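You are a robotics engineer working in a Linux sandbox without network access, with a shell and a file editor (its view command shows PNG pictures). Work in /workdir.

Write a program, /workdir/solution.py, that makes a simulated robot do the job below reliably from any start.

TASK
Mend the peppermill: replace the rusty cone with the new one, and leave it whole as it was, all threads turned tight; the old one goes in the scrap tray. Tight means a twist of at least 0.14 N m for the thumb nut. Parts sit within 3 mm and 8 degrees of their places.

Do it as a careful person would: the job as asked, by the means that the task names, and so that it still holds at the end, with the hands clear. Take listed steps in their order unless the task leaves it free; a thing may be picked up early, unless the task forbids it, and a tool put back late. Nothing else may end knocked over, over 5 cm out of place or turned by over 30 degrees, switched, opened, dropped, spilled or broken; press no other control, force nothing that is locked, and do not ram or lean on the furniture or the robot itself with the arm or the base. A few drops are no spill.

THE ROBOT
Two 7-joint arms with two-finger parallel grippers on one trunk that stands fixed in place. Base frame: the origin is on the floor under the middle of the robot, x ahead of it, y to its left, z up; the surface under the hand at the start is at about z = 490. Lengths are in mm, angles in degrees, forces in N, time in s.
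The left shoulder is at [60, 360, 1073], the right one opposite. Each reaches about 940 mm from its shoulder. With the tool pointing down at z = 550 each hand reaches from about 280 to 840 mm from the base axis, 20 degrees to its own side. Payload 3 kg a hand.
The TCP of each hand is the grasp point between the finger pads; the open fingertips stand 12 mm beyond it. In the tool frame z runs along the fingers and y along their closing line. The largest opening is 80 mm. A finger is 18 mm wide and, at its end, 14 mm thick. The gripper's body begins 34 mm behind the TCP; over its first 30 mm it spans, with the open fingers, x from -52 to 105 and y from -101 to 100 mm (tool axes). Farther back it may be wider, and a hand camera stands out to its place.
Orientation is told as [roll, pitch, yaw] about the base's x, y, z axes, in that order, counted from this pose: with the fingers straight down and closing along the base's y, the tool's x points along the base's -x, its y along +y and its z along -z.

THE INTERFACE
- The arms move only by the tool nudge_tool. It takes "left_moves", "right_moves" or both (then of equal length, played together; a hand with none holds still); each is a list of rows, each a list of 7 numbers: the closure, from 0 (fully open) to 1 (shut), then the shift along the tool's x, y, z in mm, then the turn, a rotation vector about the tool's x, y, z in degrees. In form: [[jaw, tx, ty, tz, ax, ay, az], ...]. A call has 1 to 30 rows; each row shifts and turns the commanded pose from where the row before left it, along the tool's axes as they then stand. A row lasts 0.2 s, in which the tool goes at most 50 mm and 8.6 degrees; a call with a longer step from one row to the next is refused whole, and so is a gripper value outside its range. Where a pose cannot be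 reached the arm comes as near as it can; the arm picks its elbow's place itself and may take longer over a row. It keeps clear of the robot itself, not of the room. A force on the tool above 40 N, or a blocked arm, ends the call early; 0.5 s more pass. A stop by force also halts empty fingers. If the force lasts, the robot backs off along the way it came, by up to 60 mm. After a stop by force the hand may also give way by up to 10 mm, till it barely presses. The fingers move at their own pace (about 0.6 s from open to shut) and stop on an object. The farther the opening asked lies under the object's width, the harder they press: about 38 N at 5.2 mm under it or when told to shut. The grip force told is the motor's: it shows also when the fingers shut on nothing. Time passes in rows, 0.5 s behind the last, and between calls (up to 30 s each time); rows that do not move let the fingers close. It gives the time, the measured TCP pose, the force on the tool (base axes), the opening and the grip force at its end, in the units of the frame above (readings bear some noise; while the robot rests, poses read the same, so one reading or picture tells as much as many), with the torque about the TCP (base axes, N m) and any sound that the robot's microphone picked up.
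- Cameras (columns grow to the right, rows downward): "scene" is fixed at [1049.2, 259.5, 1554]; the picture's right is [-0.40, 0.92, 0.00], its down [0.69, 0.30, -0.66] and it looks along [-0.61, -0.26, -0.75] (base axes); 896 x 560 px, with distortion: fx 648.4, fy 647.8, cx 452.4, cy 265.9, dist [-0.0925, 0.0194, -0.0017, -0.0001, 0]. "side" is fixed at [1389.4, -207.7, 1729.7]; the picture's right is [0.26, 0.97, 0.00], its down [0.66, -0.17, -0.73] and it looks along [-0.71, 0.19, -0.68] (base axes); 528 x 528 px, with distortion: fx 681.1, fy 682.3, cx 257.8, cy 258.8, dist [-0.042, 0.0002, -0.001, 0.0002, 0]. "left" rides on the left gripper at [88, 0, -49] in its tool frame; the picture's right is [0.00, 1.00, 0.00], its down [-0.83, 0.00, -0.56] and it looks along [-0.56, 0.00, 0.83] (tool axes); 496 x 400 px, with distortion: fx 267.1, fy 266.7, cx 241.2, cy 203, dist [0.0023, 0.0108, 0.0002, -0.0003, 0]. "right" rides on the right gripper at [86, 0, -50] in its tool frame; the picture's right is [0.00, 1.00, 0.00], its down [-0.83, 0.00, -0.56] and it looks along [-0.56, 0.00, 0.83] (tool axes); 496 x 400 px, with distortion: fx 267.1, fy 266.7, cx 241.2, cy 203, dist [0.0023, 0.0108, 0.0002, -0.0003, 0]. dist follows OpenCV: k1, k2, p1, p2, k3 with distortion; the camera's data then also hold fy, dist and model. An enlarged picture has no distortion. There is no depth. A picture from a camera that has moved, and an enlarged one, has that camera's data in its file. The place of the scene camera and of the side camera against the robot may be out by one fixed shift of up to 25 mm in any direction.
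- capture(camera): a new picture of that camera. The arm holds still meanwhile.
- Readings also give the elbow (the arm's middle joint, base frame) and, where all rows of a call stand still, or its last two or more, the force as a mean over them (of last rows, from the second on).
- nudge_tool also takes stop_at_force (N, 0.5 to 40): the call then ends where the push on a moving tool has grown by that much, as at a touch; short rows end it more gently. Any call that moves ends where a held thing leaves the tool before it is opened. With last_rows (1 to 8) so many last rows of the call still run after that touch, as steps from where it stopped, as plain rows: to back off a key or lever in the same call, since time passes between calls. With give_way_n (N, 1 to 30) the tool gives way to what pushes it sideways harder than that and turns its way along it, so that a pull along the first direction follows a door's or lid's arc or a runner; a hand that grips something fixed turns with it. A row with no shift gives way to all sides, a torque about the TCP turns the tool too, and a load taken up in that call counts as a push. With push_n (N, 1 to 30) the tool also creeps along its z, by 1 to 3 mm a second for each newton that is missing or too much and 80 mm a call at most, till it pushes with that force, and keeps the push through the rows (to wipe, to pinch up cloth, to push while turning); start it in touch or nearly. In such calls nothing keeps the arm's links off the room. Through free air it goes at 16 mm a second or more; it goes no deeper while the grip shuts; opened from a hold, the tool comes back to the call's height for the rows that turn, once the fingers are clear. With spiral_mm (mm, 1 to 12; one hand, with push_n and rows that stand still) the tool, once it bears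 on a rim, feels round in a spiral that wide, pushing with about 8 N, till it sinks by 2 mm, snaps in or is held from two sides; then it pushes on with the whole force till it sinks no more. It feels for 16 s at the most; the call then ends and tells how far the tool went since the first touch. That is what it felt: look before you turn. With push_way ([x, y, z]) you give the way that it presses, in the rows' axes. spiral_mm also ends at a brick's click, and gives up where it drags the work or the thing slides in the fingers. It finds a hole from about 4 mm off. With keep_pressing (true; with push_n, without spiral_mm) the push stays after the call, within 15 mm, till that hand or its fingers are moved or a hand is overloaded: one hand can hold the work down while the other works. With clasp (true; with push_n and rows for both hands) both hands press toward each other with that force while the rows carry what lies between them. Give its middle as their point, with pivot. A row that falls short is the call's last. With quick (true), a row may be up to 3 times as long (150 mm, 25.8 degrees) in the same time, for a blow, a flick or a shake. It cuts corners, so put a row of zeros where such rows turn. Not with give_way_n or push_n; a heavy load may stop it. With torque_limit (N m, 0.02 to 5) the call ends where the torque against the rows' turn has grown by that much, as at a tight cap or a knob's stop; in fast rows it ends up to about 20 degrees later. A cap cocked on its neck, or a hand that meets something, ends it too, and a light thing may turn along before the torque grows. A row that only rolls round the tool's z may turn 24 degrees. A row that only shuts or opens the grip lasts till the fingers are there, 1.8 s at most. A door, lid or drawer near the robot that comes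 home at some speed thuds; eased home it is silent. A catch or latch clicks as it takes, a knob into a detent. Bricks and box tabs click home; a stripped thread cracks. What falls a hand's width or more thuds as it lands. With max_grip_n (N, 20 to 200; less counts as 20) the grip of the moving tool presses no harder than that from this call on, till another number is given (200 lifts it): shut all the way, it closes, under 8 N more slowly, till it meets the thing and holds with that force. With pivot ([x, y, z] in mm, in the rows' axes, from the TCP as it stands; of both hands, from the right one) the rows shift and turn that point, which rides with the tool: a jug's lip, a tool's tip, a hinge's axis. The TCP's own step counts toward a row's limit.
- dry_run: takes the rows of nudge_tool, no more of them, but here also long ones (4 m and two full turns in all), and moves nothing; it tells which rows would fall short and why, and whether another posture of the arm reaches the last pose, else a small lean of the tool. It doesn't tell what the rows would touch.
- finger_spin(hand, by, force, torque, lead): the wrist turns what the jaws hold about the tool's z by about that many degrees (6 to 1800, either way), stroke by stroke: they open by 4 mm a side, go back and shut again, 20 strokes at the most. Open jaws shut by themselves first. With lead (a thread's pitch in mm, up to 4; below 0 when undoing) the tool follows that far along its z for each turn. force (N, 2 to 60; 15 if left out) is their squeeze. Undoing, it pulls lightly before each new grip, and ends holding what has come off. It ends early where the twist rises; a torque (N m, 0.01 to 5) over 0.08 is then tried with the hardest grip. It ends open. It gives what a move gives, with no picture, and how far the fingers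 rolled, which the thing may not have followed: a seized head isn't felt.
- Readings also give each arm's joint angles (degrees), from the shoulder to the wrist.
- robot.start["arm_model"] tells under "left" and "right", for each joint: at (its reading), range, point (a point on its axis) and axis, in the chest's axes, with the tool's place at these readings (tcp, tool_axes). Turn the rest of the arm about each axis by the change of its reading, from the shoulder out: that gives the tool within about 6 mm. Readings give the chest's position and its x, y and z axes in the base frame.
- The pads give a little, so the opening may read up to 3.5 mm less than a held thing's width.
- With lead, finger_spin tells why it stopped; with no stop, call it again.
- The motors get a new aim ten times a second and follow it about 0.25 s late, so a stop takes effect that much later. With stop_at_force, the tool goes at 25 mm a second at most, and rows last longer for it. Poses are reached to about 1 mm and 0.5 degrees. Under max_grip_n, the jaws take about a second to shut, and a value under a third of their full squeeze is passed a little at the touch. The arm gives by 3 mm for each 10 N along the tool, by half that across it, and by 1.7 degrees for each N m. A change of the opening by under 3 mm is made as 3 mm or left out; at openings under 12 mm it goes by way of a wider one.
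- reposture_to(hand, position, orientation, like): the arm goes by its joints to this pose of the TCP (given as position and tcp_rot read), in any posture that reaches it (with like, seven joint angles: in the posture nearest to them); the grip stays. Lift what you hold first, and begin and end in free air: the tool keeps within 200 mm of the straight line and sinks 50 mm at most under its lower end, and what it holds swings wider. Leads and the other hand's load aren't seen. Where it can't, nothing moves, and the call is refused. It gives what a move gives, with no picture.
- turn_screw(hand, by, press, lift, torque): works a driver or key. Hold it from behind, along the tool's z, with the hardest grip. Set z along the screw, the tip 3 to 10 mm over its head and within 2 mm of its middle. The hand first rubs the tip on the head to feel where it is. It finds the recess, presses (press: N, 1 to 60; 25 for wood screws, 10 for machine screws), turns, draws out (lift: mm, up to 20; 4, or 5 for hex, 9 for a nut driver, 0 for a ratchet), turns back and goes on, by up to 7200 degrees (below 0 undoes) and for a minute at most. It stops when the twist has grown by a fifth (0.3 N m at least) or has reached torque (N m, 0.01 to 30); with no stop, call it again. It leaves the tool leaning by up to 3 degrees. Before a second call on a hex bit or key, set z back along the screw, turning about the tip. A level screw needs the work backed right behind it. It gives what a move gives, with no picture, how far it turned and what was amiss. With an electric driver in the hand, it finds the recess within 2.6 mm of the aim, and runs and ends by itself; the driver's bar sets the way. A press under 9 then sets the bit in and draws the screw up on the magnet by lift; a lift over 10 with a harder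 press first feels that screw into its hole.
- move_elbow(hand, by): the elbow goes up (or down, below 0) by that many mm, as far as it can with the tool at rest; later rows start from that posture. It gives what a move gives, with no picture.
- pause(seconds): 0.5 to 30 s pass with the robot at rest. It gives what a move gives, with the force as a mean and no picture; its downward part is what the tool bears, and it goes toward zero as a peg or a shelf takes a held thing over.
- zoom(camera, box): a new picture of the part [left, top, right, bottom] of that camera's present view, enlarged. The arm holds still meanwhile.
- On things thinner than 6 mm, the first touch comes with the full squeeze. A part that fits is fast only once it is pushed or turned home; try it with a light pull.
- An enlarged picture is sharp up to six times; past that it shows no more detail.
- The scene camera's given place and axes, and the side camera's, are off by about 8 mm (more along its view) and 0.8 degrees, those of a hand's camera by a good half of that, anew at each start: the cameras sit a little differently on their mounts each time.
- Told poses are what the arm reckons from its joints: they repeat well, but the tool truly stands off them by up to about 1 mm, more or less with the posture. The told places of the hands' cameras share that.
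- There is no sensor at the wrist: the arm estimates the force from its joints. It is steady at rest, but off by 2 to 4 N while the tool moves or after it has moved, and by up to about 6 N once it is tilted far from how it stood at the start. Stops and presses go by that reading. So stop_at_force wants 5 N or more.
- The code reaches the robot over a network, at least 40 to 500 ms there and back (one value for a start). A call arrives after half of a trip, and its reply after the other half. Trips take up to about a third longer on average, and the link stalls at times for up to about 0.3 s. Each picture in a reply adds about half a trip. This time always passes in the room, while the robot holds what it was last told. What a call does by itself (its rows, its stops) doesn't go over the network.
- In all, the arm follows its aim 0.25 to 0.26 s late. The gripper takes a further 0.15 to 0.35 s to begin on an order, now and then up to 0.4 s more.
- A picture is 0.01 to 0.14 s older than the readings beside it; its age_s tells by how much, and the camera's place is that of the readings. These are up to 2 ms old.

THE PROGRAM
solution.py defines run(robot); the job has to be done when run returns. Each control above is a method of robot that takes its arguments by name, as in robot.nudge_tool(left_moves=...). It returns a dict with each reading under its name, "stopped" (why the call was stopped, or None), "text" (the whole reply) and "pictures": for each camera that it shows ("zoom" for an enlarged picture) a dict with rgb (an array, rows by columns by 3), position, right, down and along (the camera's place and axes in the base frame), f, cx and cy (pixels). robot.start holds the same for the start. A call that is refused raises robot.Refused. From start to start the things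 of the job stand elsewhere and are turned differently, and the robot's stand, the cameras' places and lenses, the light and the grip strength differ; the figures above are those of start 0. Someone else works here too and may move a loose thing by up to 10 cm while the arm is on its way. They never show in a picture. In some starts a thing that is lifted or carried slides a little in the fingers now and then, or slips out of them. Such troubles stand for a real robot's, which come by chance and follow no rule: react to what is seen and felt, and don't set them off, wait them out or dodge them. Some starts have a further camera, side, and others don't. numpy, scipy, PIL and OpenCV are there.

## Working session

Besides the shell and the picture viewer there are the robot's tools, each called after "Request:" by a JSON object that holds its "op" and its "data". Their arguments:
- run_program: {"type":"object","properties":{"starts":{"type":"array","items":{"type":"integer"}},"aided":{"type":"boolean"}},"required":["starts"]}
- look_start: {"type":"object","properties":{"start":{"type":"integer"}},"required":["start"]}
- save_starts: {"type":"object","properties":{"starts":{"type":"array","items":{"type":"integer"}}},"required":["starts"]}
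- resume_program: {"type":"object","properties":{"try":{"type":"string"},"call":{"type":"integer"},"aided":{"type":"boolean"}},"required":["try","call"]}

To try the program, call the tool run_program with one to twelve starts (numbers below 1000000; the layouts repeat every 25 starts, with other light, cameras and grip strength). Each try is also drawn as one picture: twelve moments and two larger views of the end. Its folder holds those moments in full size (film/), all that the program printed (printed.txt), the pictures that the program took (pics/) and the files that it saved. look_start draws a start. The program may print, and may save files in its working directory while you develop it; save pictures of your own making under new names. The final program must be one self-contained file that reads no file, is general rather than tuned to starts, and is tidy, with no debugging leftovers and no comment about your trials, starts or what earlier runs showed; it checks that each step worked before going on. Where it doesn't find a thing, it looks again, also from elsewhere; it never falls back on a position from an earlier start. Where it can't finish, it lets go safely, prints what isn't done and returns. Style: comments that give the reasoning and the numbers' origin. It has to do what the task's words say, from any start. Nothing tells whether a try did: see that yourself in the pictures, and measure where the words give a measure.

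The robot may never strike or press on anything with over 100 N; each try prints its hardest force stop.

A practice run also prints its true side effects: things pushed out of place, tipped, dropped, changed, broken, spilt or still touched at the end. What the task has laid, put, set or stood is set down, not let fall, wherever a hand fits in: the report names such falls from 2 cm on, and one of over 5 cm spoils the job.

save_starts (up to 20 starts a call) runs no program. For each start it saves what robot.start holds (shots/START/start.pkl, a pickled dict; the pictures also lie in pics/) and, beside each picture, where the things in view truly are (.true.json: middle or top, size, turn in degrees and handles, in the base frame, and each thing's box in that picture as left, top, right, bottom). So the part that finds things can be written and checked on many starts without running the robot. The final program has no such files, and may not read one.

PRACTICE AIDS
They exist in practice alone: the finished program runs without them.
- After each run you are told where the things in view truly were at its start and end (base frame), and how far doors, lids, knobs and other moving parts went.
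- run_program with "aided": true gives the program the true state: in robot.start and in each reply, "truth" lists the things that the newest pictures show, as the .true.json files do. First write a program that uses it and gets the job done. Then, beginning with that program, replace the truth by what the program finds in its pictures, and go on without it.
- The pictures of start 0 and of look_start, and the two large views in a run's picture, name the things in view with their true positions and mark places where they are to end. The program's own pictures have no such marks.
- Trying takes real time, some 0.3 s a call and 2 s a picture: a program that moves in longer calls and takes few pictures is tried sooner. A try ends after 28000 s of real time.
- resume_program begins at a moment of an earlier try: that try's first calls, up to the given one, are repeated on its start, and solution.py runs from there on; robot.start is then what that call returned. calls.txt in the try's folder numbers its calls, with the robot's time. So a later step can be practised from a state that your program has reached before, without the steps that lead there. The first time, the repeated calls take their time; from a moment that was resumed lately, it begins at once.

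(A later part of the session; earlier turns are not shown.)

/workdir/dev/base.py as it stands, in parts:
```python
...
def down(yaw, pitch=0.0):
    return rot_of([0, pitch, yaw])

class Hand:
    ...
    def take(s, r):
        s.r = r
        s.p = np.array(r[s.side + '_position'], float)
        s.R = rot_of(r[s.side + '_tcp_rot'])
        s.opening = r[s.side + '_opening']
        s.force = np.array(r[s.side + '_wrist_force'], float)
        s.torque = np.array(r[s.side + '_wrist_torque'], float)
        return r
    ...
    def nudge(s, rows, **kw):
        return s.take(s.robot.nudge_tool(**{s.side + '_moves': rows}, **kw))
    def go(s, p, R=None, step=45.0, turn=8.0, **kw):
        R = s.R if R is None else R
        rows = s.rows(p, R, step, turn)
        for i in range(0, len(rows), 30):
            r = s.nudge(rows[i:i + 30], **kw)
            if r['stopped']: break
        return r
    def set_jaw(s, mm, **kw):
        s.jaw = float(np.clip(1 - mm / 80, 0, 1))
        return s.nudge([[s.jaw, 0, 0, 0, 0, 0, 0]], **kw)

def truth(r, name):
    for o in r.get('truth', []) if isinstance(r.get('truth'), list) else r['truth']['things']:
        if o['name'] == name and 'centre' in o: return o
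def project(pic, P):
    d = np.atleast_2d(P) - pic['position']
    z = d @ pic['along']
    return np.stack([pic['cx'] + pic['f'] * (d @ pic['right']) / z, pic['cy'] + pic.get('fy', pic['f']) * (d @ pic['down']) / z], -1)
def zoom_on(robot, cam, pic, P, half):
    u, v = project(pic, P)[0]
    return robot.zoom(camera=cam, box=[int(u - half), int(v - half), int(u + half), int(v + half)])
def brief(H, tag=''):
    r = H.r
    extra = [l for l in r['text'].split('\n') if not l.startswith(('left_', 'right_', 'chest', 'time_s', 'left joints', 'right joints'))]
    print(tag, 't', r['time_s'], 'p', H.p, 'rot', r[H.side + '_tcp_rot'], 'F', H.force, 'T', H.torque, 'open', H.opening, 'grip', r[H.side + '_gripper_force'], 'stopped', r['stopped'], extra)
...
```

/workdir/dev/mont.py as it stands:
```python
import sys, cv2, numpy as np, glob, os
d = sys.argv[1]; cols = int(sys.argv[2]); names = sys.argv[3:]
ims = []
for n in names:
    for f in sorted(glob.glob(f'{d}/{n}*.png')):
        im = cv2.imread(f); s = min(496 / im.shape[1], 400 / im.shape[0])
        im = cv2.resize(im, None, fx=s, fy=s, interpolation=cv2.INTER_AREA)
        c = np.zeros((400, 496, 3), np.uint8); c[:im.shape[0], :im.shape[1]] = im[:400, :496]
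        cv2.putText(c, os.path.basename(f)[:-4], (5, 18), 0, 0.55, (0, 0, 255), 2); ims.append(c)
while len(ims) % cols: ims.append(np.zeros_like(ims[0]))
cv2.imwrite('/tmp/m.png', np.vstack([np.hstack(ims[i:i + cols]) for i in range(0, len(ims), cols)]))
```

```bash
cd /workdir/runs; d=$(ls | tail -1); echo $d; head -95 $d/printed.txt | sed 's/stopped None \[\]//' | cut -c1-140
```

```text
006_start0
   err [-0.7  1.1  0. ] [-0.1  0.1  0. ] step 45 tail 0
   err [-0.7  0.3 -0.5] [0. 0. 0.] step 45 tail 0
   err [-0.2  0.8 -0.7] [ 0.1 -0.1  0. ] step 45 tail 0
   err [-0.7  0.8 -1. ] [0.  0.1 0. ] step 45 tail 0
   err [-0.8  0.6 -0.3] [0. 0. 0.] step 45 tail 4
   err [-0.4  0.6 -0.3] [0. 0. 0.] step 45 tail 4
   err [-0.2  0.3 -0.4] [0. 0. 0.] step 45 tail 4
   err [-0.4  1.5  0.1] [0. 0. 0.] step 10 tail 0
   err [-0.1  0.5  0.2] [0.1 0.  0. ] step 10 tail 0
   err [-0.9  0.7 -0.1] [0. 0. 0.] step 10 tail 0
   err [-0.5  0.8 -0.2] [0. 0. 0.] step 10 tail 4
   err [-0.1  0.8 -0.4] [0. 0. 0.] step 10 tail 4
   err [-0.3  0.7 -0.3] [0. 0. 0.] step 10 tail 4
   err [-0.9  0.6 -0. ] [0.1 0.  0. ] step 3 tail 0
   err [-0.9  0.1  0.5] [0. 0. 0.] step 3 tail 0
   err [-0.1  0.7 -0.2] [0. 0. 0.] step 3 tail 0
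   err [0.  0.7 0.1] [0. 0. 0.] step 45 tail 0
[250.0, -100.0]
wound t 35.1 p [722.5  48.9 991.3] rot [-0.1, 0.0, 159.5] F [ 0.2 -0.6 -1.9] T [-0.02  0.12 -0.11] open 40.0 grip 0.0 
down t 37.6 p [721.5  48.  952.7] rot [0.0, -0.1, 160.0] F [0.1 0.9 0.4] T [-0.02  0.17  0.07] open 40.0 grip 0.1 
shut t 39.3 p [721.5  48.  952.7] rot [0.0, -0.1, 160.0] F [-0.1  0.4 -0.3] T [-0.02  0.2   0.03] open 26.3 grip 38.2 
small t 40.6 p [721.5  48.  952.7] rot [0.0, -0.2, 163.5] F [-3.1 -2.   0.4] T [ 0.27  0.09 -0.26] open 26.3 grip 38.5 
    T peppermill [718.0, 47.0, 866.0] -69.0 0 [784.0, 948.0]
    T mill crank [738.0, 11.0, 945.0] -67.0 2 [923.0, 968.0]
    T thumb nut [722.0, 48.0, 951.0] -65.0 0 [940.0, 963.0]
small t 42.6 p [721.5  48.  952.7] rot [0.0, -0.1, 167.6] F [-0.8 -0.4  0.2] T [ 0.    0.04 -0.29] open 26.3 grip 37.5 
    T peppermill [718.0, 47.0, 866.0] -69.0 0 [784.0, 948.0]
    T mill crank [740.0, 12.0, 945.0] -63.0 2 [923.0, 968.0]
    T thumb nut [722.0, 48.0, 952.0] -61.0 0 [941.0, 963.0]
small t 44.5 p [721.5  48.  952.7] rot [0.0, -0.1, 171.7] F [-0.5 -0.4  0.2] T [ 0.06  0.02 -0.17] open 26.3 grip 38.3 
    T peppermill [718.0, 47.0, 866.0] -69.0 0 [784.0, 948.0]
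    T mill crank [742.0, 14.0, 945.0] -59.0 2 [923.0, 968.0]
    T thumb nut [722.0, 48.0, 952.0] -57.0 0 [941.0, 963.0]
small t 46.4 p [721.5  47.9 952.7] rot [0.0, -0.1, 176.0] F [-0.9  0.5 -0.7] T [ 0.08  0.15 -0.06] open 26.3 grip 38.1 
    T peppermill [718.0, 47.0, 866.0] -69.0 0 [784.0, 948.0]
    T mill crank [745.0, 15.0, 945.0] -55.0 2 [923.0, 968.0]
    T thumb nut [722.0, 48.0, 952.0] -53.0 0 [941.0, 963.0]
small t 48.4 p [721.5  47.9 952.7] rot [0.0, -0.1, 179.9] F [-0.6  0.2 -0.8] T [ 0.11  0.15 -0.09] open 26.3 grip 37.5 
    T peppermill [718.0, 47.0, 866.0] -69.0 0 [784.0, 948.0]
    T mill crank [747.0, 17.0, 945.0] -51.0 2 [923.0, 968.0]
    T thumb nut [722.0, 48.0, 952.0] -49.0 0 [941.0, 963.0]
small t 50.3 p [721.5  47.9 952.7] rot [0.0, -0.2, -176.1] F [ 0.3 -0.1 -0.3] T [ 0.12  0.18 -0.06] open 26.3 grip 37.8 
    T peppermill [718.0, 47.0, 866.0] -69.0 0 [784.0, 948.0]
    T mill crank [749.0, 19.0, 945.0] -47.0 2 [923.0, 968.0]
    T thumb nut [722.0, 48.0, 952.0] -45.0 0 [941.0, 963.0]
stroke 0 t 54.6 p [721.8  48.3 953.6] rot [0.0, 0.0, 100.1] F [-0.2 -1.2 -1.7] T [ 0.16  0.02 -0.02] open 26.3 grip 37.6 
return t 59.5 p [722.7  48.6 954.1] rot [-0.1, 0.1, 159.6] F [ 0.5  0.  -1.3] T [ 0.08  0.05 -0.19] open 36.4 grip 0.0 
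    T peppermill [718.0, 47.0, 866.0] -69.0 0 [784.0, 948.0]
    T mill crank [751.0, 20.0, 944.0] -45.0 4 [920.0, 968.0]
    T thumb nut [722.0, 48.0, 953.0] -129.0 0 [942.0, 964.0]
shut t 61.6 p [721.7  48.5 953.7] rot [0.0, 0.1, 160.1] F [ 1.  -1.9 -0.3] T [ 0.16  0.15 -0.14] open 25.5 grip 38.4 
stroke 1 t 65.2 p [721.8  48.6 954.8] rot [0.0, -0.2, 100.0] F [ 0.9  0.4 -0.7] T [-0.01  0.09 -0.12] open 25.5 grip 37.3 
return t 70.0 p [721.7  48.6 955.2] rot [-0.1, 0.0, 159.5] F [ 0.7  0.4 -0.7] T [-0.02  0.16 -0.1 ] open 35.6 grip 0.0 
    T peppermill [718.0, 47.0, 866.0] -69.0 0 [784.0, 948.0]
    T mill crank [751.0, 20.0, 944.0] -44.0 4 [920.0, 969.0]
    T thumb nut [722.0, 49.0, 954.0] 171.0 0 [943.0, 965.0]
shut t 72.1 p [721.8  48.6 955.3] rot [0.0, 0.0, 160.0] F [ 0.7  0.6 -0.5] T [-0.05  0.16 -0.11] open 26.3 grip 37.9 
stroke 2 t 75.6 p [721.7  48.6 956.2] rot [0.0, 0.0, 100.3] F [ 0.9  0.4 -1.2] T [ 0.08  0.13 -0.27] open 26.3 grip 37.9 
return t 80.6 p [721.8  48.9 956.3] rot [0.1, -0.1, 159.7] F [ 0.6  0.1 -1.2] T [-0.01  0.01 -0.09] open 36.4 grip 0.0 
    T peppermill [718.0, 47.0, 866.0] -69.0 0 [784.0, 948.0]
    T mill crank [751.0, 20.0, 944.0] -44.0 4 [920.0, 969.0]
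    T thumb nut [722.0, 49.0, 955.0] 111.0 0 [944.0, 966.0]
shut t 82.7 p [721.7  48.8 956.3] rot [0.1, -0.1, 160.0] F [ 0.3 -0.4 -0.1] T [ 0.06 -0.02 -0.14] open 26.5 grip 38.1 
stroke 3 t 86.2 p [722.   48.8 957.5] rot [0.1, -0.2, 100.2] F [ 0.7 -0.3 -1.1] T [ 0.1   0.15 -0.1 ] open 26.5 grip 38.5 
return t 91.2 p [722.   48.6 958.1] rot [-0.1, 0.2, 159.8] F [ 0.4 -0.5 -0.7] T [ 0.07  0.1  -0.12] open 36.4 grip 0.0 
    T peppermill [718.0, 47.0, 866.0] -69.0 0 [784.0, 948.0]
    T mill crank [752.0, 21.0, 944.0] -43.0 5 [920.0, 969.0]
    T thumb nut [722.0, 49.0, 956.0] 51.0 0 [945.0, 967.0]
shut t 93.2 p [722.1  48.5 958. ] rot [-0.1, 0.2, 159.8] F [ 0.4  0.9 -0.7] T [-0.01  0.07 -0.14] open 26.0 grip 38.0 
stroke 4 t 96.7 p [721.7  48.3 958.8] rot [-0.1, -0.1, 100.3] F [ 0.2 -0.5 -0.5] T [ 0.2   0.06 -0.15] open 26.0 grip 37.6 
return t 101.7 p [721.2  48.2 959.5] rot [-0.1, 0.2, 159.5] F [ 1.  -1.  -0.7] T [ 0.21  0.34 -0.11] open 35.9 grip 0.0 
    T peppermill [718.0, 47.0, 866.0] -69.0 0 [784.0, 948.0]
    T mill crank [752.0, 21.0, 944.0] -42.0 5 [919.0, 969.0]
    T thumb nut [722.0, 49.0, 957.0] -8.0 0 [946.0, 968.0]
shut t 103.9 p [721.5  48.5 959.3] rot [0.0, 0.2, 160.1] F [-0.8 -0.6 -0.8] T [ 0.18  0.13 -0.07] open 26.3 grip 38.1 
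stroke 5 t 107.4 p [721.6  49.1 960.5] rot [-0.1, -0.1, 100.2] F [-2.8  2.1 -1.1] T [ 0.12  0.04 -0.21] open 26.3 grip 38.1 
return t 112.4 p [722.1  48.6 960.5] rot [0.0, -0.1, 159.6] F [ 0.6 -0.5 -1.1] T [ 0.04  0.13 -0.08] open 36.4 grip 0.1 
    T peppermill [718.0, 47.0, 866.0] -69.0 0 [784.0, 948.0]
    T mill crank [752.0, 21.0, 944.0] -42.0 5 [919.0, 969.0]
    T thumb nut [722.0, 49.0, 958.0] -68.0 0 [947.0, 969.0]
shut t 114.5 p [722.1  48.6 960.3] rot [0.0, -0.2, 160.1] F [-0.1 -0.2 -1.9] T [-0.04  0.07 -0.12] open 26.5 grip 37.9 
stroke 6 t 118.1 p [722.1  49.  961.3] rot [0.0, 0.1, 100.4] F [ 1.2  0.2 -0.6] T [ 0.07  0.18 -0.05] open 26.3 grip 38.0 
pull t 120.0 p [721.5  48.8 962.9] rot [0.0, 0.1, 100.2] F [ 0.3 -0.1 -1.5] T [ 0.08  0.1  -0.11] open 26.3 grip 37.5 
    T peppermill [718.0, 47.0, 866.0] -69.0 0 [784.0, 948.0]
    T mill crank [753.0, 22.0, 944.0] -42.0 5 [919.0, 969.0]
    T thumb nut [722.0, 49.0, 961.0] -128.0 0 [949.0, 972.0]
back t 122.5 p [721.9  48.7 961.3] rot [0.0, 0.1, 100.2] F [ 0.1 -0.2 -1.9] T [ 0.08  0.09 -0.03] open 26.3 grip 38.2 
return t 127.7 p [722.   48.5 961.7] rot [-0.2, 0.1, 160.0] F [-0.4  0.2  0.2] T [-0.04 -0.07 -0.15] open 36.4 grip 0.1 
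    T peppermill [718.0, 47.0, 866.0] -69.0 0 [784.0, 948.0]
    T mill crank [753.0, 22.0, 944.0] -42.0 5 [919.0, 969.0]
    T thumb nut [722.0, 49.0, 959.0] -128.0 0 [948.0, 970.0]
shut t 129.8 p [722.3  48.4 961.8] rot [-0.1, 0.1, 160.1] F [-0.3  0.6 -0.8] T [-0.08 -0.06 -0.15] open 26.0 grip 37.4 
stroke 7 t 133.3 p [722.   48.5 962.8] rot [0.1, 0.3, 100.4] F [ 0.9 -0.1 -1.4] T [ 0.09  0.33 -0.19] open 26.0 grip 38.7 
pull t 135.2 p [721.8  48.5 964.3] rot [0.0, 0.2, 100.2] F [-0.1  0.1 -1.4] T [ 0.08  0.18 -0.25] open 26.0 grip 38.2 
    T peppermill [718.0, 47.0, 866.0] -69.0 0 [784.0, 948.0]
```

```bash
cd /workdir && cat > dev/e5.py <<'E'
def run(robot):
    t0 = time.time()
    L = Hand(robot, 'left')
    Z = [0, 0, 0, 0, 0, 0]
    def roll(deg, lead=0.0, per=24, **kw):
        n = math.ceil(abs(deg) / per)
        return L.nudge([[L.jaw, 0, 0, lead * deg / 360 / n, 0, 0, deg / n]] * n, **kw)
    def tr():
        r = robot.capture(camera='left')
        print('      ', ' | '.join(f"{o['name']} {o['centre']} {o['yaw']} t{o['tilt']}" for o in r['truth'] if o['name'] in ('thumb nut', 'peppermill', 'mill crank')))
    L.nudge([[L.jaw, 0, 0, 5, 0, 0, 0]]); roll(-300); brief(L, 'start')
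    for k in range(9):
        L.set_jaw(0)
        if k == 0:
            L.nudge([[1, 0, 0, 1, 0, 0, 0]] + [[1] + Z] * 3); brief(L, 'press')
        r = roll(300, 1.25, 12, torque_limit=0.12); brief(L, f'stroke {k}'); tr()
        if r['stopped']:
            break
        L.set_jaw(36); roll(-300)
    L.set_jaw(36)
    print(L.r["left joints allow a turn about the tool's z of"])
    roll(-min(100, -L.r["left joints allow a turn about the tool's z of"][1] - 5)); brief(L, 'back')
    L.set_jaw(0); brief(L, 'shut')
    for j in range(12):
        L.nudge([[1, 0, 0, 0, 0, 0, 2]] * 2 + [[1] + Z] * 3); brief(L, 'small'); tr()
    L.set_jaw(36); brief(L, 'open'); tr()
    print('real', time.time() - t0)
E
cat dev/base.py dev/e5.py > solution.py
```

```text
(no output)
```

Request:
{"op": "resume_program", "data": {"try": "006_start0", "call": 92, "aided": true}}

```text
start 0: the program ran to its end; ended at 221 s after 35 calls; force stops 0; side effects: none; picture: runs/007_start0/film.png
truly, at the start (base frame, mm): peppermill middle [718.0, 46.0, 866.0], turned -69.0 degrees; new cone middle [739.0, 168.0, 806.0], turned -175.0 degrees; mill bridge middle [722.0, 48.0, 908.0], turned -69.0 degrees; setting wheel middle [722.0, 48.0, 921.0], turned -69.0 degrees; mill crank middle [736.0, 10.0, 946.0], turned -69.0 degrees; thumb nut middle [722.0, 48.0, 951.0], turned -69.0 degrees; rusty cone middle [722.0, 48.0, 894.0], turned -69.0 degrees; scrap tray top [683.0, -125.0, 788.0], turned -89.0 degrees; scrap tray middle [683.0, -125.0, 795.0], turned -89.0 degrees
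truly, at the end (base frame, mm): peppermill middle [718.0, 47.0, 866.0], turned -69.0 degrees; new cone middle [739.0, 168.0, 806.0], turned -175.0 degrees; mill bridge middle [722.0, 48.0, 908.0], turned -69.0 degrees; setting wheel middle [722.0, 49.0, 921.0], turned -66.0 degrees; mill crank middle [753.0, 22.0, 944.0], turned -41.0 degrees; thumb nut middle [722.0, 49.0, 958.0], turned -47.0 degrees; rusty cone middle [722.0, 49.0, 894.0], turned -69.0 degrees; scrap tray top [683.0, -125.0, 788.0], turned -89.0 degrees; green work board middle [754.0, 35.0, 777.0], turned -89.0 degrees; scrap tray middle [683.0, -125.0, 795.0], turned -89.0 degrees
ll crank [753.0, 22.0, 944.0] -41.0 t5 | thumb nut [722.0, 49.0, 959.0] -15.0 t0
small t 200.4 p [721.8  48.3 960.4] rot [0.1, 0.3, 83.1] F [-0.1  0.8 -0.9] T [-0.03  0.14 -0.12] open 26.0 grip 38.2 stopped None []
       peppermill [718.0, 47.0, 866.0] -69.0 t0 | mill crank [753.0, 22.0, 944.0] -41.0 t5 | thumb nut [722.0, 49.0, 958.0] -19.0 t0
small t 202.9 p [721.7  48.3 960.4] rot [0.1, 0.3, 79.0] F [ 0.7  0.5 -1.1] T [ 0.01  0.17 -0.09] open 26.0 grip 38.3 stopped None []
       peppermill [718.0, 47.0, 866.0] -69.0 t0 | mill crank [753.0, 22.0, 944.0] -41.0 t5 | thumb nut [722.0, 49.0, 958.0] -23.0 t0
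small t 205.4 p [721.7  48.3 960.4] rot [0.1, 0.3, 75.0] F [-0.2  0.2 -1. ] T [ 0.1   0.07 -0.09] open 26.0 grip 37.8 stopped None []
       peppermill [718.0, 47.0, 866.0] -69.0 t0 | mill crank [753.0, 22.0, 944.0] -41.0 t5 | thumb nut [722.0, 49.0, 958.0] -27.0 t0
small t 208.0 p [721.7  48.3 960.3] rot [0.1, 0.3, 70.9] F [ 0.   0.9 -0.1] T [-0.04  0.06 -0.11] open 26.0 grip 37.9 stopped None []
       peppermill [718.0, 47.0, 866.0] -69.0 t0 | mill crank [753.0, 22.0, 944.0] -41.0 t5 | thumb nut [722.0, 49.0, 958.0] -31.0 t0
small t 210.5 p [721.7  48.3 960.3] rot [0.1, 0.3, 67.0] F [-1.5 -0.2 -1.3] T [ 0.13 -0.11 -0.01] open 26.0 grip 38.2 stopped None []
       peppermill [718.0, 47.0, 866.0] -69.0 t0 | mill crank [753.0, 22.0, 944.0] -41.0 t5 | thumb nut [722.0, 49.0, 958.0] -35.0 t0
small t 213.0 p [721.7  48.3 960.3] rot [0.1, 0.3, 63.1] F [-0.4  0.5 -0.6] T [ 0.01  0.03 -0.08] open 26.0 grip 38.1 stopped None []
       peppermill [718.0, 47.0, 866.0] -69.0 t0 | mill crank [753.0, 22.0, 944.0] -41.0 t5 | thumb nut [722.0, 49.0, 958.0] -39.0 t0
small t 215.6 p [721.6  48.3 960.3] rot [0.1, 0.3, 58.9] F [-0.6 -1.3 -1. ] T [ 0.13 -0.01 -0.1 ] open 26.0 grip 37.9 stopped None []
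       peppermill [718.0, 47.0, 866.0] -69.0 t0 | mill crank [753.0, 22.0, 944.0] -41.0 t5 | thumb nut [722.0, 49.0, 958.0] -43.0 t0
small t 218.1 p [721.6  48.4 960.3] rot [0.1, 0.3, 55.0] F [0.5 0.1 0.2] T [-0.06  0.12 -0.09] open 26.0 grip 37.7 stopped None []
       peppermill [718.0, 47.0, 866.0] -69.0 t0 | mill crank [753.0, 22.0, 944.0] -41.0 t5 | thumb nut [722.0, 49.0, 958.0] -47.0 t0
open t 220.2 p [721.6  48.4 960.3] rot [0.1, 0.3, 55.0] F [0.4 0.2 0.1] T [-0.05  0.1  -0.09] open 36.1 grip 0.1 stopped None []
       peppermill [718.0, 47.0, 866.0] -69.0 t0 | mill crank [753.0, 22.0, 944.0] -41.0 t5 | thumb nut [722.0, 49.0, 958.0] -47.0 t0
real 46.852888107299805
```

```bash
cd /workdir/runs; d=$(ls | tail -1); echo $d; head -30 $d/printed.txt | sed 's/stopped None \[\]//' | cut -c1-240
```

```text
007_start0
start t 177.5 p [721.8  48.9 960.8] rot [-0.1, 0.2, 100.7] F [-0.3 -0.8 -0.8] T [ 0.06  0.02 -0.22] open 36.1 grip 0.1 
press t 180.7 p [722.   48.8 960.3] rot [-0.1, 0.1, 100.2] F [0.4 0.4 2.4] T [-0.08  0.08 -0.19] open 26.3 grip 38.4 
stroke 0 t 182.8 p [721.8  48.6 960.2] rot [0.0, 0.1, 47.7] F [ 0.7  1.3 -0.5] T [-0.08  0.1  -0.09] open 26.3 grip 38.7 stopped stopped in row 6 (left hand): the torque grew by the amount asked; the commanded pose is now the measured one [
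       peppermill [718.0, 47.0, 866.0] -69.0 t0 | mill crank [753.0, 22.0, 944.0] -41.0 t5 | thumb nut [722.0, 49.0, 959.0] 1.0 t0
[300.0, -60.0]
back t 186.8 p [721.9  48.6 960.4] rot [0.1, 0.3, 102.6] F [-0.6  0.6 -0.8] T [ 0.04 -0.02 -0.19] open 36.4 grip 0.0 
shut t 188.3 p [721.9  48.3 960.5] rot [0.1, 0.3, 102.8] F [ 0.6  0.3 -0.7] T [ 0.08  0.   -0.18] open 26.0 grip 37.4 
small t 190.2 p [721.9  48.3 960.4] rot [0.1, 0.3, 99.1] F [ 0.5 -0.6 -1.4] T [ 0.12  0.16 -0.13] open 26.0 grip 38.1 
       peppermill [718.0, 47.0, 866.0] -69.0 t0 | mill crank [753.0, 22.0, 944.0] -41.0 t5 | thumb nut [722.0, 49.0, 959.0] -3.0 t0
small t 192.8 p [721.8  48.3 960.4] rot [0.1, 0.3, 95.1] F [ 1.  -0.1 -0.6] T [ 0.15  0.23 -0.04] open 26.0 grip 37.6 
       peppermill [718.0, 47.0, 866.0] -69.0 t0 | mill crank [753.0, 22.0, 944.0] -41.0 t5 | thumb nut [722.0, 49.0, 959.0] -7.0 t0
small t 195.3 p [721.8  48.3 960.4] rot [0.1, 0.3, 91.0] F [-0.2  0.  -0.4] T [0.17 0.11 0.01] open 26.0 grip 37.7 
       peppermill [718.0, 47.0, 866.0] -69.0 t0 | mill crank [753.0, 22.0, 944.0] -41.0 t5 | thumb nut [722.0, 49.0, 959.0] -11.0 t0
small t 197.8 p [721.8  48.3 960.4] rot [0.1, 0.3, 86.9] F [ 0.  -0.3 -1.3] T [ 0.13  0.16 -0.1 ] open 26.0 grip 37.8 
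       peppermill [718.0, 47.0, 866.0] -69.0 t0 | mill crank [753.0, 22.0, 944.0] -41.0 t5 | thumb nut [722.0, 49.0, 959.0] -15.0 t0
small t 200.4 p [721.8  48.3 960.4] rot [0.1, 0.3, 83.1] F [-0.1  0.8 -0.9] T [-0.03  0.14 -0.12] open 26.0 grip 38.2 
       peppermill [718.0, 47.0, 866.0] -69.0 t0 | mill crank [753.0, 22.0, 944.0] -41.0 t5 | thumb nut [722.0, 49.0, 958.0] -19.0 t0
small t 202.9 p [721.7  48.3 960.4] rot [0.1, 0.3, 79.0] F [ 0.7  0.5 -1.1] T [ 0.01  0.17 -0.09] open 26.0 grip 38.3 
       peppermill [718.0, 47.0, 866.0] -69.0 t0 | mill crank [753.0, 22.0, 944.0] -41.0 t5 | thumb nut [722.0, 49.0, 958.0] -23.0 t0
small t 205.4 p [721.7  48.3 960.4] rot [0.1, 0.3, 75.0] F [-0.2  0.2 -1. ] T [ 0.1   0.07 -0.09] open 26.0 grip 37.8 
       peppermill [718.0, 47.0, 866.0] -69.0 t0 | mill crank [753.0, 22.0, 944.0] -41.0 t5 | thumb nut [722.0, 49.0, 958.0] -27.0 t0
small t 208.0 p [721.7  48.3 960.3] rot [0.1, 0.3, 70.9] F [ 0.   0.9 -0.1] T [-0.04  0.06 -0.11] open 26.0 grip 37.9 
       peppermill [718.0, 47.0, 866.0] -69.0 t0 | mill crank [753.0, 22.0, 944.0] -41.0 t5 | thumb nut [722.0, 49.0, 958.0] -31.0 t0
small t 210.5 p [721.7  48.3 960.3] rot [0.1, 0.3, 67.0] F [-1.5 -0.2 -1.3] T [ 0.13 -0.11 -0.01] open 26.0 grip 38.2 
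       peppermill [718.0, 47.0, 866.0] -69.0 t0 | mill crank [753.0, 22.0, 944.0] -41.0 t5 | thumb nut [722.0, 49.0, 958.0] -35.0 t0
small t 213.0 p [721.7  48.3 960.3] rot [0.1, 0.3, 63.1] F [-0.4  0.5 -0.6] T [ 0.01  0.03 -0.08] open 26.0 grip 38.1 
       peppermill [718.0, 47.0, 866.0] -69.0 t0 | mill crank [753.0, 22.0, 944.0] -41.0 t5 | thumb nut [722.0, 49.0, 958.0] -39.0 t0
small t 215.6 p [721.6  48.3 960.3] rot [0.1, 0.3, 58.9] F [-0.6 -1.3 -1. ] T [ 0.13 -0.01 -0.1 ] open 26.0 grip 37.9 
       peppermill [718.0, 47.0, 866.0] -69.0 t0 | mill crank [753.0, 22.0, 944.0] -41.0 t5 | thumb nut [722.0, 49.0, 958.0] -43.0 t0
small t 218.1 p [721.6  48.4 960.3] rot [0.1, 0.3, 55.0] F [0.5 0.1 0.2] T [-0.06  0.12 -0.09] open 26.0 grip 37.7 
```

```bash
cd /workdir && cat > dev/e6.py <<'E'
def run(robot):
    t0 = time.time()
    L = Hand(robot, 'left')
    Z = [0, 0, 0, 0, 0, 0]
    def roll(deg, lead=0.0, per=24, **kw):
        n = math.ceil(abs(deg) / per)
        return L.nudge([[L.jaw, 0, 0, lead * deg / 360 / n, 0, 0, deg / n]] * n, **kw)
    def tr(tag):
        r = robot.capture(camera='left')
        print(tag, 'z', L.p[2], 'yaw', L.r['left_tcp_rot'][2], 'F', L.force, 'Tz', L.torque[2], L.r['stopped'], [l for l in L.r['text'].split('\n') if 'sound' in l], ' | '.join(f"{o['name'][-5:]} {o['centre']} {o['yaw']} t{o['tilt']}" for o in r['truth'] if o['name'] in ('thumb nut', 'peppermill', 'mill crank')))
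        return {o['name']: o for o in r['truth']}
    roll(-45)
    for k in range(6):
        L.set_jaw(0)
        r = roll(300, 1.25, 24); tr(f'stroke {k}')
        L.set_jaw(36); roll(-300)
    L.set_jaw(0)
    for j in range(30):
        L.nudge([[1, 0, 0, 1.25 * 5 / 360, 0, 0, 5]] * 2 + [[1] + Z] * 6); T = tr('small')
        if abs(T['peppermill']['yaw'] + 69) > 14: break
    L.set_jaw(36); tr('open')
    print('real', time.time() - t0)
E
cat dev/base.py dev/e6.py > solution.py
```

```text
(no output)
```

Request:
{"op": "resume_program", "data": {"try": "007_start0", "call": 126, "aided": true}}

```text
start 0: the program ran to its end; ended at 382 s after 92 calls; force stops 0; side effects: none; picture: runs/008_start0/film.png
truly, at the start (base frame, mm): peppermill middle [718.0, 46.0, 866.0], turned -69.0 degrees; new cone middle [739.0, 168.0, 806.0], turned -175.0 degrees; mill bridge middle [722.0, 48.0, 908.0], turned -69.0 degrees; setting wheel middle [722.0, 48.0, 921.0], turned -69.0 degrees; mill crank middle [736.0, 10.0, 946.0], turned -69.0 degrees; thumb nut middle [722.0, 48.0, 951.0], turned -69.0 degrees; rusty cone middle [722.0, 48.0, 894.0], turned -69.0 degrees; scrap tray top [683.0, -125.0, 788.0], turned -89.0 degrees; scrap tray middle [683.0, -125.0, 795.0], turned -89.0 degrees
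truly, at the end (base frame, mm): peppermill middle [717.0, 48.0, 866.0], turned -85.0 degrees; new cone middle [739.0, 168.0, 806.0], turned -175.0 degrees; mill bridge middle [721.0, 48.0, 908.0], turned -85.0 degrees; setting wheel middle [722.0, 49.0, 921.0], turned -85.0 degrees; mill crank middle [739.0, 12.0, 945.0], turned -65.0 degrees; thumb nut middle [722.0, 48.0, 951.0], turned 107.0 degrees; rusty cone middle [722.0, 49.0, 894.0], turned -85.0 degrees; scrap tray top [683.0, -125.0, 788.0], turned -89.0 degrees; green work board middle [754.0, 35.0, 777.0], turned -89.0 degrees; scrap tray middle [683.0, -125.0, 795.0], turned -89.0 degrees
 | crank [749.0, 19.0, 945.0] -48.0 t2 | b nut [722.0, 49.0, 952.0] 154.0 t0
small z 951.9 yaw -70.2 F [-0.5 -0.5 -3.8] Tz -0.1 None [] rmill [718.0, 47.0, 866.0] -69.0 t0 | crank [749.0, 19.0, 945.0] -48.0 t2 | b nut [722.0, 49.0, 952.0] 144.0 t0
small z 951.9 yaw -80.0 F [-0.7 -0.5 -2.8] Tz -0.05 None [] rmill [718.0, 47.0, 866.0] -69.0 t0 | crank [749.0, 19.0, 945.0] -48.0 t2 | b nut [722.0, 49.0, 952.0] 134.0 t0
small z 951.9 yaw -89.9 F [-0.3  0.3 -1. ] Tz 0.08 None [] rmill [718.0, 47.0, 866.0] -69.0 t0 | crank [749.0, 19.0, 945.0] -48.0 t2 | b nut [722.0, 49.0, 952.0] 126.0 t0
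small z 952.1 yaw -99.7 F [ 0.  -1.2 -0.2] Tz 0.18 None [] rmill [718.0, 47.0, 866.0] -69.0 t0 | crank [749.0, 19.0, 945.0] -49.0 t2 | b nut [722.0, 49.0, 951.0] 122.0 t0
small z 952.5 yaw -109.7 F [-0.9 -1.  -0.3] Tz 0.0 None [] rmill [718.0, 47.0, 866.0] -70.0 t0 | crank [749.0, 19.0, 945.0] -49.0 t2 | b nut [722.0, 49.0, 951.0] 122.0 t0
small z 952.6 yaw -119.9 F [ 0.3 -0.5 -1.2] Tz -0.09 None [] rmill [718.0, 47.0, 866.0] -70.0 t0 | crank [749.0, 19.0, 945.0] -49.0 t2 | b nut [722.0, 49.0, 951.0] 122.0 t0
small z 952.6 yaw -129.7 F [-1.1 -2.5 -1.7] Tz 0.04 None [] rmill [718.0, 47.0, 866.0] -70.0 t0 | crank [749.0, 19.0, 945.0] -49.0 t2 | b nut [722.0, 49.0, 951.0] 122.0 t0
small z 952.5 yaw -139.6 F [ 0.8  1.7 -1.8] Tz 0.13 None [] rmill [718.0, 48.0, 866.0] -73.0 t0 | crank [747.0, 17.0, 945.0] -52.0 t2 | b nut [722.0, 49.0, 951.0] 119.0 t0
small z 952.5 yaw -149.7 F [-0.2 -0.4 -0.7] Tz 0.24 None [] rmill [717.0, 48.0, 866.0] -79.0 t0 | crank [743.0, 14.0, 945.0] -58.0 t2 | b nut [721.0, 48.0, 951.0] 113.0 t0
small z 952.5 yaw -159.8 F [-0.8 -0.5 -1.2] Tz 0.2 None [] rmill [717.0, 48.0, 866.0] -79.0 t0 | crank [743.0, 14.0, 945.0] -59.0 t2 | b nut [721.0, 48.0, 951.0] 113.0 t0
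small z 952.5 yaw -170.1 F [-0.9 -0.1 -1.3] Tz 0.1 None [] rmill [717.0, 48.0, 866.0] -79.0 t0 | crank [742.0, 14.0, 945.0] -59.0 t2 | b nut [721.0, 48.0, 951.0] 113.0 t0
small z 952.4 yaw -179.5 F [ 0.9  0.8 -2.1] Tz 0.33 None [] rmill [717.0, 48.0, 866.0] -80.0 t0 | crank [742.0, 14.0, 945.0] -60.0 t2 | b nut [722.0, 49.0, 951.0] 111.0 t0
small z 952.5 yaw 170.2 F [ 1.1 -0.4 -1.8] Tz 0.32 None [] rmill [717.0, 48.0, 866.0] -85.0 t0 | crank [739.0, 12.0, 945.0] -65.0 t2 | b nut [722.0, 48.0, 951.0] 107.0 t0
open z 952.3 yaw 169.6 F [ 0.  -1.1 -1.4] Tz 0.02 None [] rmill [717.0, 48.0, 866.0] -85.0 t0 | crank [739.0, 12.0, 945.0] -65.0 t2 | b nut [722.0, 48.0, 951.0] 107.0 t0
real 180.5173819065094
```

```bash
cd /workdir/runs; cat 008_start0/printed.txt | sed 's/None \[\]//' | cut -c1-200 | head -26; tail -5 008_start0/calls.txt; head -3 008_start0/calls.txt
```

```text
stroke 0 z 959.3 yaw 159.6 F [ 0.1 -0.3  1.6] Tz -0.08  rmill [718.0, 47.0, 866.0] -69.0 t0 | crank [753.0, 22.0, 944.0] -41.0 t5 | b nut [722.0, 49.0, 957.0] 13.0 t0
stroke 1 z 957.5 yaw 159.8 F [ 0.9 -0.8 -1.2] Tz -0.1  rmill [718.0, 47.0, 866.0] -69.0 t0 | crank [753.0, 22.0, 944.0] -41.0 t5 | b nut [722.0, 49.0, 956.0] 73.0 t0
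stroke 2 z 956.3 yaw 159.8 F [0.  0.5 0.1] Tz -0.09  rmill [718.0, 47.0, 866.0] -69.0 t0 | crank [753.0, 22.0, 944.0] -41.0 t5 | b nut [722.0, 49.0, 955.0] 133.0 t0
stroke 3 z 955.3 yaw 159.9 F [ 0.6  0.5 -0.2] Tz -0.04  rmill [718.0, 47.0, 866.0] -69.0 t0 | crank [753.0, 22.0, 944.0] -41.0 t5 | b nut [722.0, 49.0, 954.0] -167.0 t0
stroke 4 z 953.9 yaw 159.5 F [ 0.2 -0.4 -0.8] Tz 0.01  rmill [718.0, 47.0, 866.0] -69.0 t0 | crank [753.0, 22.0, 944.0] -41.0 t5 | b nut [722.0, 49.0, 953.0] -107.0 t0
stroke 5 z 952.4 yaw 159.5 F [-0.7 -0.8  0.3] Tz 0.03  rmill [718.0, 47.0, 866.0] -69.0 t0 | crank [752.0, 21.0, 944.0] -43.0 t4 | b nut [722.0, 49.0, 952.0] -47.0 t0
small z 952.5 yaw 90.0 F [ 0.3 -0.3 -0.4] Tz -0.17  rmill [718.0, 47.0, 866.0] -69.0 t0 | crank [752.0, 21.0, 944.0] -43.0 t4 | b nut [722.0, 49.0, 952.0] -57.0 t0
small z 952.4 yaw 80.0 F [-0.2 -0.6 -2.2] Tz -0.1  rmill [718.0, 47.0, 866.0] -69.0 t0 | crank [751.0, 21.0, 944.0] -44.0 t4 | b nut [722.0, 49.0, 952.0] -67.0 t0
small z 952.4 yaw 69.9 F [ 0.5 -0.3 -1. ] Tz -0.06  rmill [718.0, 47.0, 866.0] -69.0 t0 | crank [751.0, 21.0, 944.0] -44.0 t3 | b nut [722.0, 49.0, 952.0] -77.0 t0
small z 952.3 yaw 59.9 F [-0.4 -0.1 -0.4] Tz -0.07  rmill [718.0, 47.0, 866.0] -69.0 t0 | crank [751.0, 20.0, 944.0] -45.0 t3 | b nut [722.0, 49.0, 952.0] -87.0 t0
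small z 952.3 yaw 49.9 F [-0.8  0.1 -0.6] Tz -0.12  rmill [718.0, 47.0, 866.0] -69.0 t0 | crank [751.0, 20.0, 945.0] -45.0 t3 | b nut [722.0, 49.0, 952.0] -97.0 t0
small z 952.3 yaw 39.9 F [-0.5 -0.9 -1.7] Tz -0.11  rmill [718.0, 47.0, 866.0] -69.0 t0 | crank [751.0, 20.0, 945.0] -45.0 t3 | b nut [722.0, 49.0, 952.0] -107.0 t0
small z 952.2 yaw 30.0 F [ 0.9 -0.4 -0.3] Tz -0.21  rmill [718.0, 47.0, 866.0] -69.0 t0 | crank [751.0, 20.0, 945.0] -45.0 t3 | b nut [722.0, 49.0, 952.0] -117.0 t0
small z 952.2 yaw 20.0 F [ 0.  -0.1 -1.3] Tz -0.08  rmill [718.0, 47.0, 866.0] -69.0 t0 | crank [751.0, 20.0, 945.0] -46.0 t3 | b nut [722.0, 49.0, 952.0] -127.0 t0
small z 952.1 yaw 9.8 F [ 0.2 -0.1 -0.3] Tz -0.16  rmill [718.0, 47.0, 866.0] -69.0 t0 | crank [750.0, 20.0, 945.0] -46.0 t3 | b nut [722.0, 49.0, 952.0] -137.0 t0
small z 952.1 yaw -0.2 F [0.6 0.2 0.4] Tz -0.12  rmill [718.0, 47.0, 866.0] -69.0 t0 | crank [750.0, 20.0, 945.0] -46.0 t3 | b nut [722.0, 49.0, 952.0] -147.0 t0
small z 952.1 yaw -10.3 F [ 0.5 -0.2 -0.9] Tz -0.12  rmill [718.0, 47.0, 866.0] -69.0 t0 | crank [750.0, 19.0, 945.0] -47.0 t3 | b nut [722.0, 49.0, 952.0] -157.0 t0
small z 952.0 yaw -20.0 F [ 0.6 -1.1 -0.7] Tz -0.21  rmill [718.0, 47.0, 866.0] -69.0 t0 | crank [750.0, 19.0, 945.0] -47.0 t3 | b nut [722.0, 49.0, 952.0] -167.0 t0
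small z 952.0 yaw -30.3 F [-0.1  0.1  0.2] Tz -0.13  rmill [718.0, 47.0, 866.0] -69.0 t0 | crank [750.0, 19.0, 945.0] -47.0 t2 | b nut [722.0, 49.0, 952.0] -177.0 t0
small z 951.9 yaw -39.9 F [ 0.   0.  -0.2] Tz -0.13  rmill [718.0, 47.0, 866.0] -69.0 t0 | crank [750.0, 19.0, 945.0] -47.0 t2 | b nut [722.0, 49.0, 952.0] 173.0 t0
small z 951.9 yaw -50.3 F [-0.1  0.  -1.1] Tz -0.08  rmill [718.0, 47.0, 866.0] -69.0 t0 | crank [749.0, 19.0, 945.0] -48.0 t2 | b nut [722.0, 49.0, 952.0] 163.0 t0
small z 951.9 yaw -60.0 F [-0.1 -0.9 -4.3] Tz -0.05  rmill [718.0, 47.0, 866.0] -69.0 t0 | crank [749.0, 19.0, 945.0] -48.0 t2 | b nut [722.0, 49.0, 952.0] 154.0 t0
small z 951.9 yaw -70.2 F [-0.5 -0.5 -3.8] Tz -0.1  rmill [718.0, 47.0, 866.0] -69.0 t0 | crank [749.0, 19.0, 945.0] -48.0 t2 | b nut [722.0, 49.0, 952.0] 144.0 t0
small z 951.9 yaw -80.0 F [-0.7 -0.5 -2.8] Tz -0.05  rmill [718.0, 47.0, 866.0] -69.0 t0 | crank [749.0, 19.0, 945.0] -48.0 t2 | b nut [722.0, 49.0, 952.0] 134.0 t0
small z 951.9 yaw -89.9 F [-0.3  0.3 -1. ] Tz 0.08  rmill [718.0, 47.0, 866.0] -69.0 t0 | crank [749.0, 19.0, 945.0] -48.0 t2 | b nut [722.0, 49.0, 952.0] 126.0 t0
small z 952.1 yaw -99.7 F [ 0.  -1.2 -0.2] Tz 0.18  rmill [718.0, 47.0, 866.0] -69.0 t0 | crank [749.0, 19.0, 945.0] -49.0 t2 | b nut [722.0, 49.0, 951.0] 122.0 t0
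214 375.6 s capture
215 378.3 s nudge_tool
216 378.7 s capture
217 380.9 s nudge_tool
218 381.4 s capture
1 2.4 s nudge_tool
2 3.6 s nudge_tool
3 4.9 s nudge_tool
```

```bash
cd /workdir && cat > dev/e7.py <<'E'
def run(robot):
    L = Hand(robot, 'left')
    nut = np.array(truth(robot.start, 'thumb nut')['centre'])
    log = []
    def shot(tag, box):
        z = robot.zoom(camera='left', box=box)['pictures']['zoom']
        log.append(dict(tag=tag, pic=z, p=L.p.copy(), R=L.R.copy(), opening=L.opening))
    def fingers():
        for w in (80, 50, 24, 0):
            L.set_jaw(w); L.take(robot.pause(seconds=0.5))
            u = (w / 2 + 7) * 2.75
            if w > 30:
                shot('finger', [int(241 - u - 50), 270, int(241 - u + 65), 365]); shot('finger', [int(241 + u - 65), 270, int(241 + u + 50), 365])
            else:
                shot('finger', [151, 245, 331, 390])
        L.set_jaw(80)
    L.go([520, 200, 900], down(0)); fingers()
    L.go([520, 200, 1050], down(0))
    for yaw, pitch, off in ((0, 0, [0, 0, 45]), (90, 0, [0, 0, 45]), (0, 0, [0, 0, 45]), (-90, 0, [0, 0, 45]), (-180, 0, [0, 0, 45]), (-180, 0, [0, 0, 110]), (-90, 0, [0, 0, 110]), (0, 0, [0, 0, 110]), (0, 25, [0, 0, 70]), (0, -25, [-40, 0, 50]), (0, -45, [-110, 0, 40])):
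        L.go(nut + off, down(yaw, pitch)); L.take(robot.pause(seconds=0.5))
        r = robot.capture(camera='left'); pic = r['pictures']['left']
        for P, half in ((nut - [0, 0, 45], 62), (nut - [0, 0, 10], 28)):
            u, v = project(pic, P)[0]; h = half * 267 / ((P - pic['position']) @ pic['along'])
            shot('mill' if half > 40 else 'nut', [int(max(0, u - 1.24 * h)), int(max(0, v - h)), int(min(496, u + 1.24 * h)), int(min(400, v + h))])
        shot('all', [0, 0, 496, 400])
    L.go([520, 200, 1050], down(0))
    for yaw in (0, -90):
        L.go([620, 250, 950], down(yaw))
        for cam in ('scene', 'side'):
            z = zoom_on(robot, cam, robot.start['pictures'][cam], L.p + [0, 0, 60], 110)['pictures']['zoom']
            log.append(dict(tag=cam, pic=z, p=L.p.copy(), R=L.R.copy(), opening=L.opening))
    pickle.dump(log, open('log.pkl', 'wb'))
E
cat dev/base.py dev/e7.py > solution.py
```

```text
(no output)
```

Request:
{"op": "run_program", "data": {"starts": [0,3], "aided": true}}

```text
start 0: the program ran to its end; ended at 102 s after 90 calls; force stops 0; side effects: none; picture: runs/009_start0/film.png
truly, at the start (base frame, mm): peppermill middle [718.0, 46.0, 866.0], turned -69.0 degrees; new cone middle [739.0, 168.0, 806.0], turned -175.0 degrees; mill bridge middle [722.0, 48.0, 908.0], turned -69.0 degrees; setting wheel middle [722.0, 48.0, 921.0], turned -69.0 degrees; mill crank middle [736.0, 10.0, 946.0], turned -69.0 degrees; thumb nut middle [722.0, 48.0, 951.0], turned -69.0 degrees; rusty cone middle [722.0, 48.0, 894.0], turned -69.0 degrees; scrap tray top [683.0, -125.0, 788.0], turned -89.0 degrees; scrap tray middle [683.0, -125.0, 795.0], turned -89.0 degrees
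truly, at the end (base frame, mm): peppermill middle [718.0, 46.0, 866.0], turned -69.0 degrees; new cone middle [739.0, 168.0, 806.0], turned -175.0 degrees; mill bridge middle [722.0, 48.0, 908.0], turned -69.0 degrees; setting wheel middle [722.0, 48.0, 921.0], turned -69.0 degrees; mill crank middle [736.0, 10.0, 946.0], turned -69.0 degrees; thumb nut middle [722.0, 48.0, 951.0], turned -69.0 degrees; rusty cone middle [722.0, 48.0, 894.0], turned -69.0 degrees; scrap tray top [683.0, -125.0, 788.0], turned -89.0 degrees; green work board middle [754.0, 35.0, 777.0], turned -89.0 degrees; scrap tray middle [683.0, -125.0, 795.0], turned -89.0 degrees; dining table middle [801.0, 530.0, 385.0], turned 180.0 degrees

start 3: the program ran to its end; ended at 98 s after 90 calls; force stops 0; side effects: none; picture: runs/009_start3/film.png
truly, at the start (base frame, mm): peppermill middle [763.0, 182.0, 866.0], turned -95.0 degrees; new cone middle [743.0, 315.0, 806.0], turned 7.0 degrees; mill bridge middle [767.0, 181.0, 908.0], turned -95.0 degrees; setting wheel middle [767.0, 181.0, 921.0], turned -95.0 degrees; mill crank middle [763.0, 141.0, 946.0], turned -95.0 degrees; thumb nut middle [767.0, 181.0, 951.0], turned -95.0 degrees; rusty cone middle [767.0, 181.0, 894.0], turned -95.0 degrees; scrap tray top [685.0, -24.0, 788.0], turned -89.0 degrees; scrap tray middle [685.0, -24.0, 795.0], turned -89.0 degrees
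truly, at the end (base frame, mm): peppermill middle [763.0, 182.0, 866.0], turned -95.0 degrees; new cone middle [743.0, 315.0, 806.0], turned 7.0 degrees; mill bridge middle [767.0, 181.0, 908.0], turned -95.0 degrees; setting wheel middle [767.0, 181.0, 921.0], turned -95.0 degrees; mill crank middle [763.0, 141.0, 946.0], turned -95.0 degrees; thumb nut middle [767.0, 181.0, 951.0], turned -95.0 degrees; rusty cone middle [767.0, 181.0, 894.0], turned -95.0 degrees; scrap tray top [685.0, -24.0, 788.0], turned -89.0 degrees; green work board middle [756.0, 136.0, 777.0], turned -89.0 degrees; scrap tray middle [685.0, -24.0, 795.0], turned -89.0 degrees
```

```bash
cd /workdir/runs; ls; ls 009_start0 009_start0/pics | grep -v json | tr '\n' ' '
```

```text
003_start0
004_start0
005_start0
006_start0
007_start0
008_start0
009_start0
009_start3
009_start0: calls.txt film film.png log.pkl pics printed.txt solution.py  009_start0/pics: 000_left.png 000_right.png 000_scene.png 000_side.png 004_zoom.png 006_zoom.png 009_zoom.png 010_zoom.png 014_zoom.png 017_zoom.png 024_left.png 025_zoom.png 026_zoom.png 027_zoom.png 031_left.png 032_zoom.png 033_zoom.png 034_zoom.png 038_left.png 039_zoom.png 040_zoom.png 041_zoom.png 045_left.png 046_zoom.png 047_zoom.png 048_zoom.png 052_left.png 053_zoom.png 054_zoom.png 055_zoom.png 059_left.png 060_zoom.png 061_zoom.png 062_zoom.png 066_left.png 067_zoom.png 068_zoom.png 069_zoom.png 073_left.png 074_zoom.png 075_zoom.png 076_zoom.png 080_left.png 081_zoom.png 082_zoom.png 083_zoom.png 087_left.png 088_zoom.png 089_zoom.png 090_zoom.png 094_left.png 095_zoom.png 096_zoom.png 097_zoom.png 101_zoom.png 102_zoom.png 105_zoom.png 106_zoom.png 
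```

```bash
cd /workdir; python3 dev/mont.py runs/009_start0/pics 4 004 006 009 010 014 017 025 026 088 089 095 096; cp /tmp/m.png /tmp/ma.png;  python3 dev/mont.py runs/009_start3/pics 2 101 102 105 106
```

```text
(no output)
```

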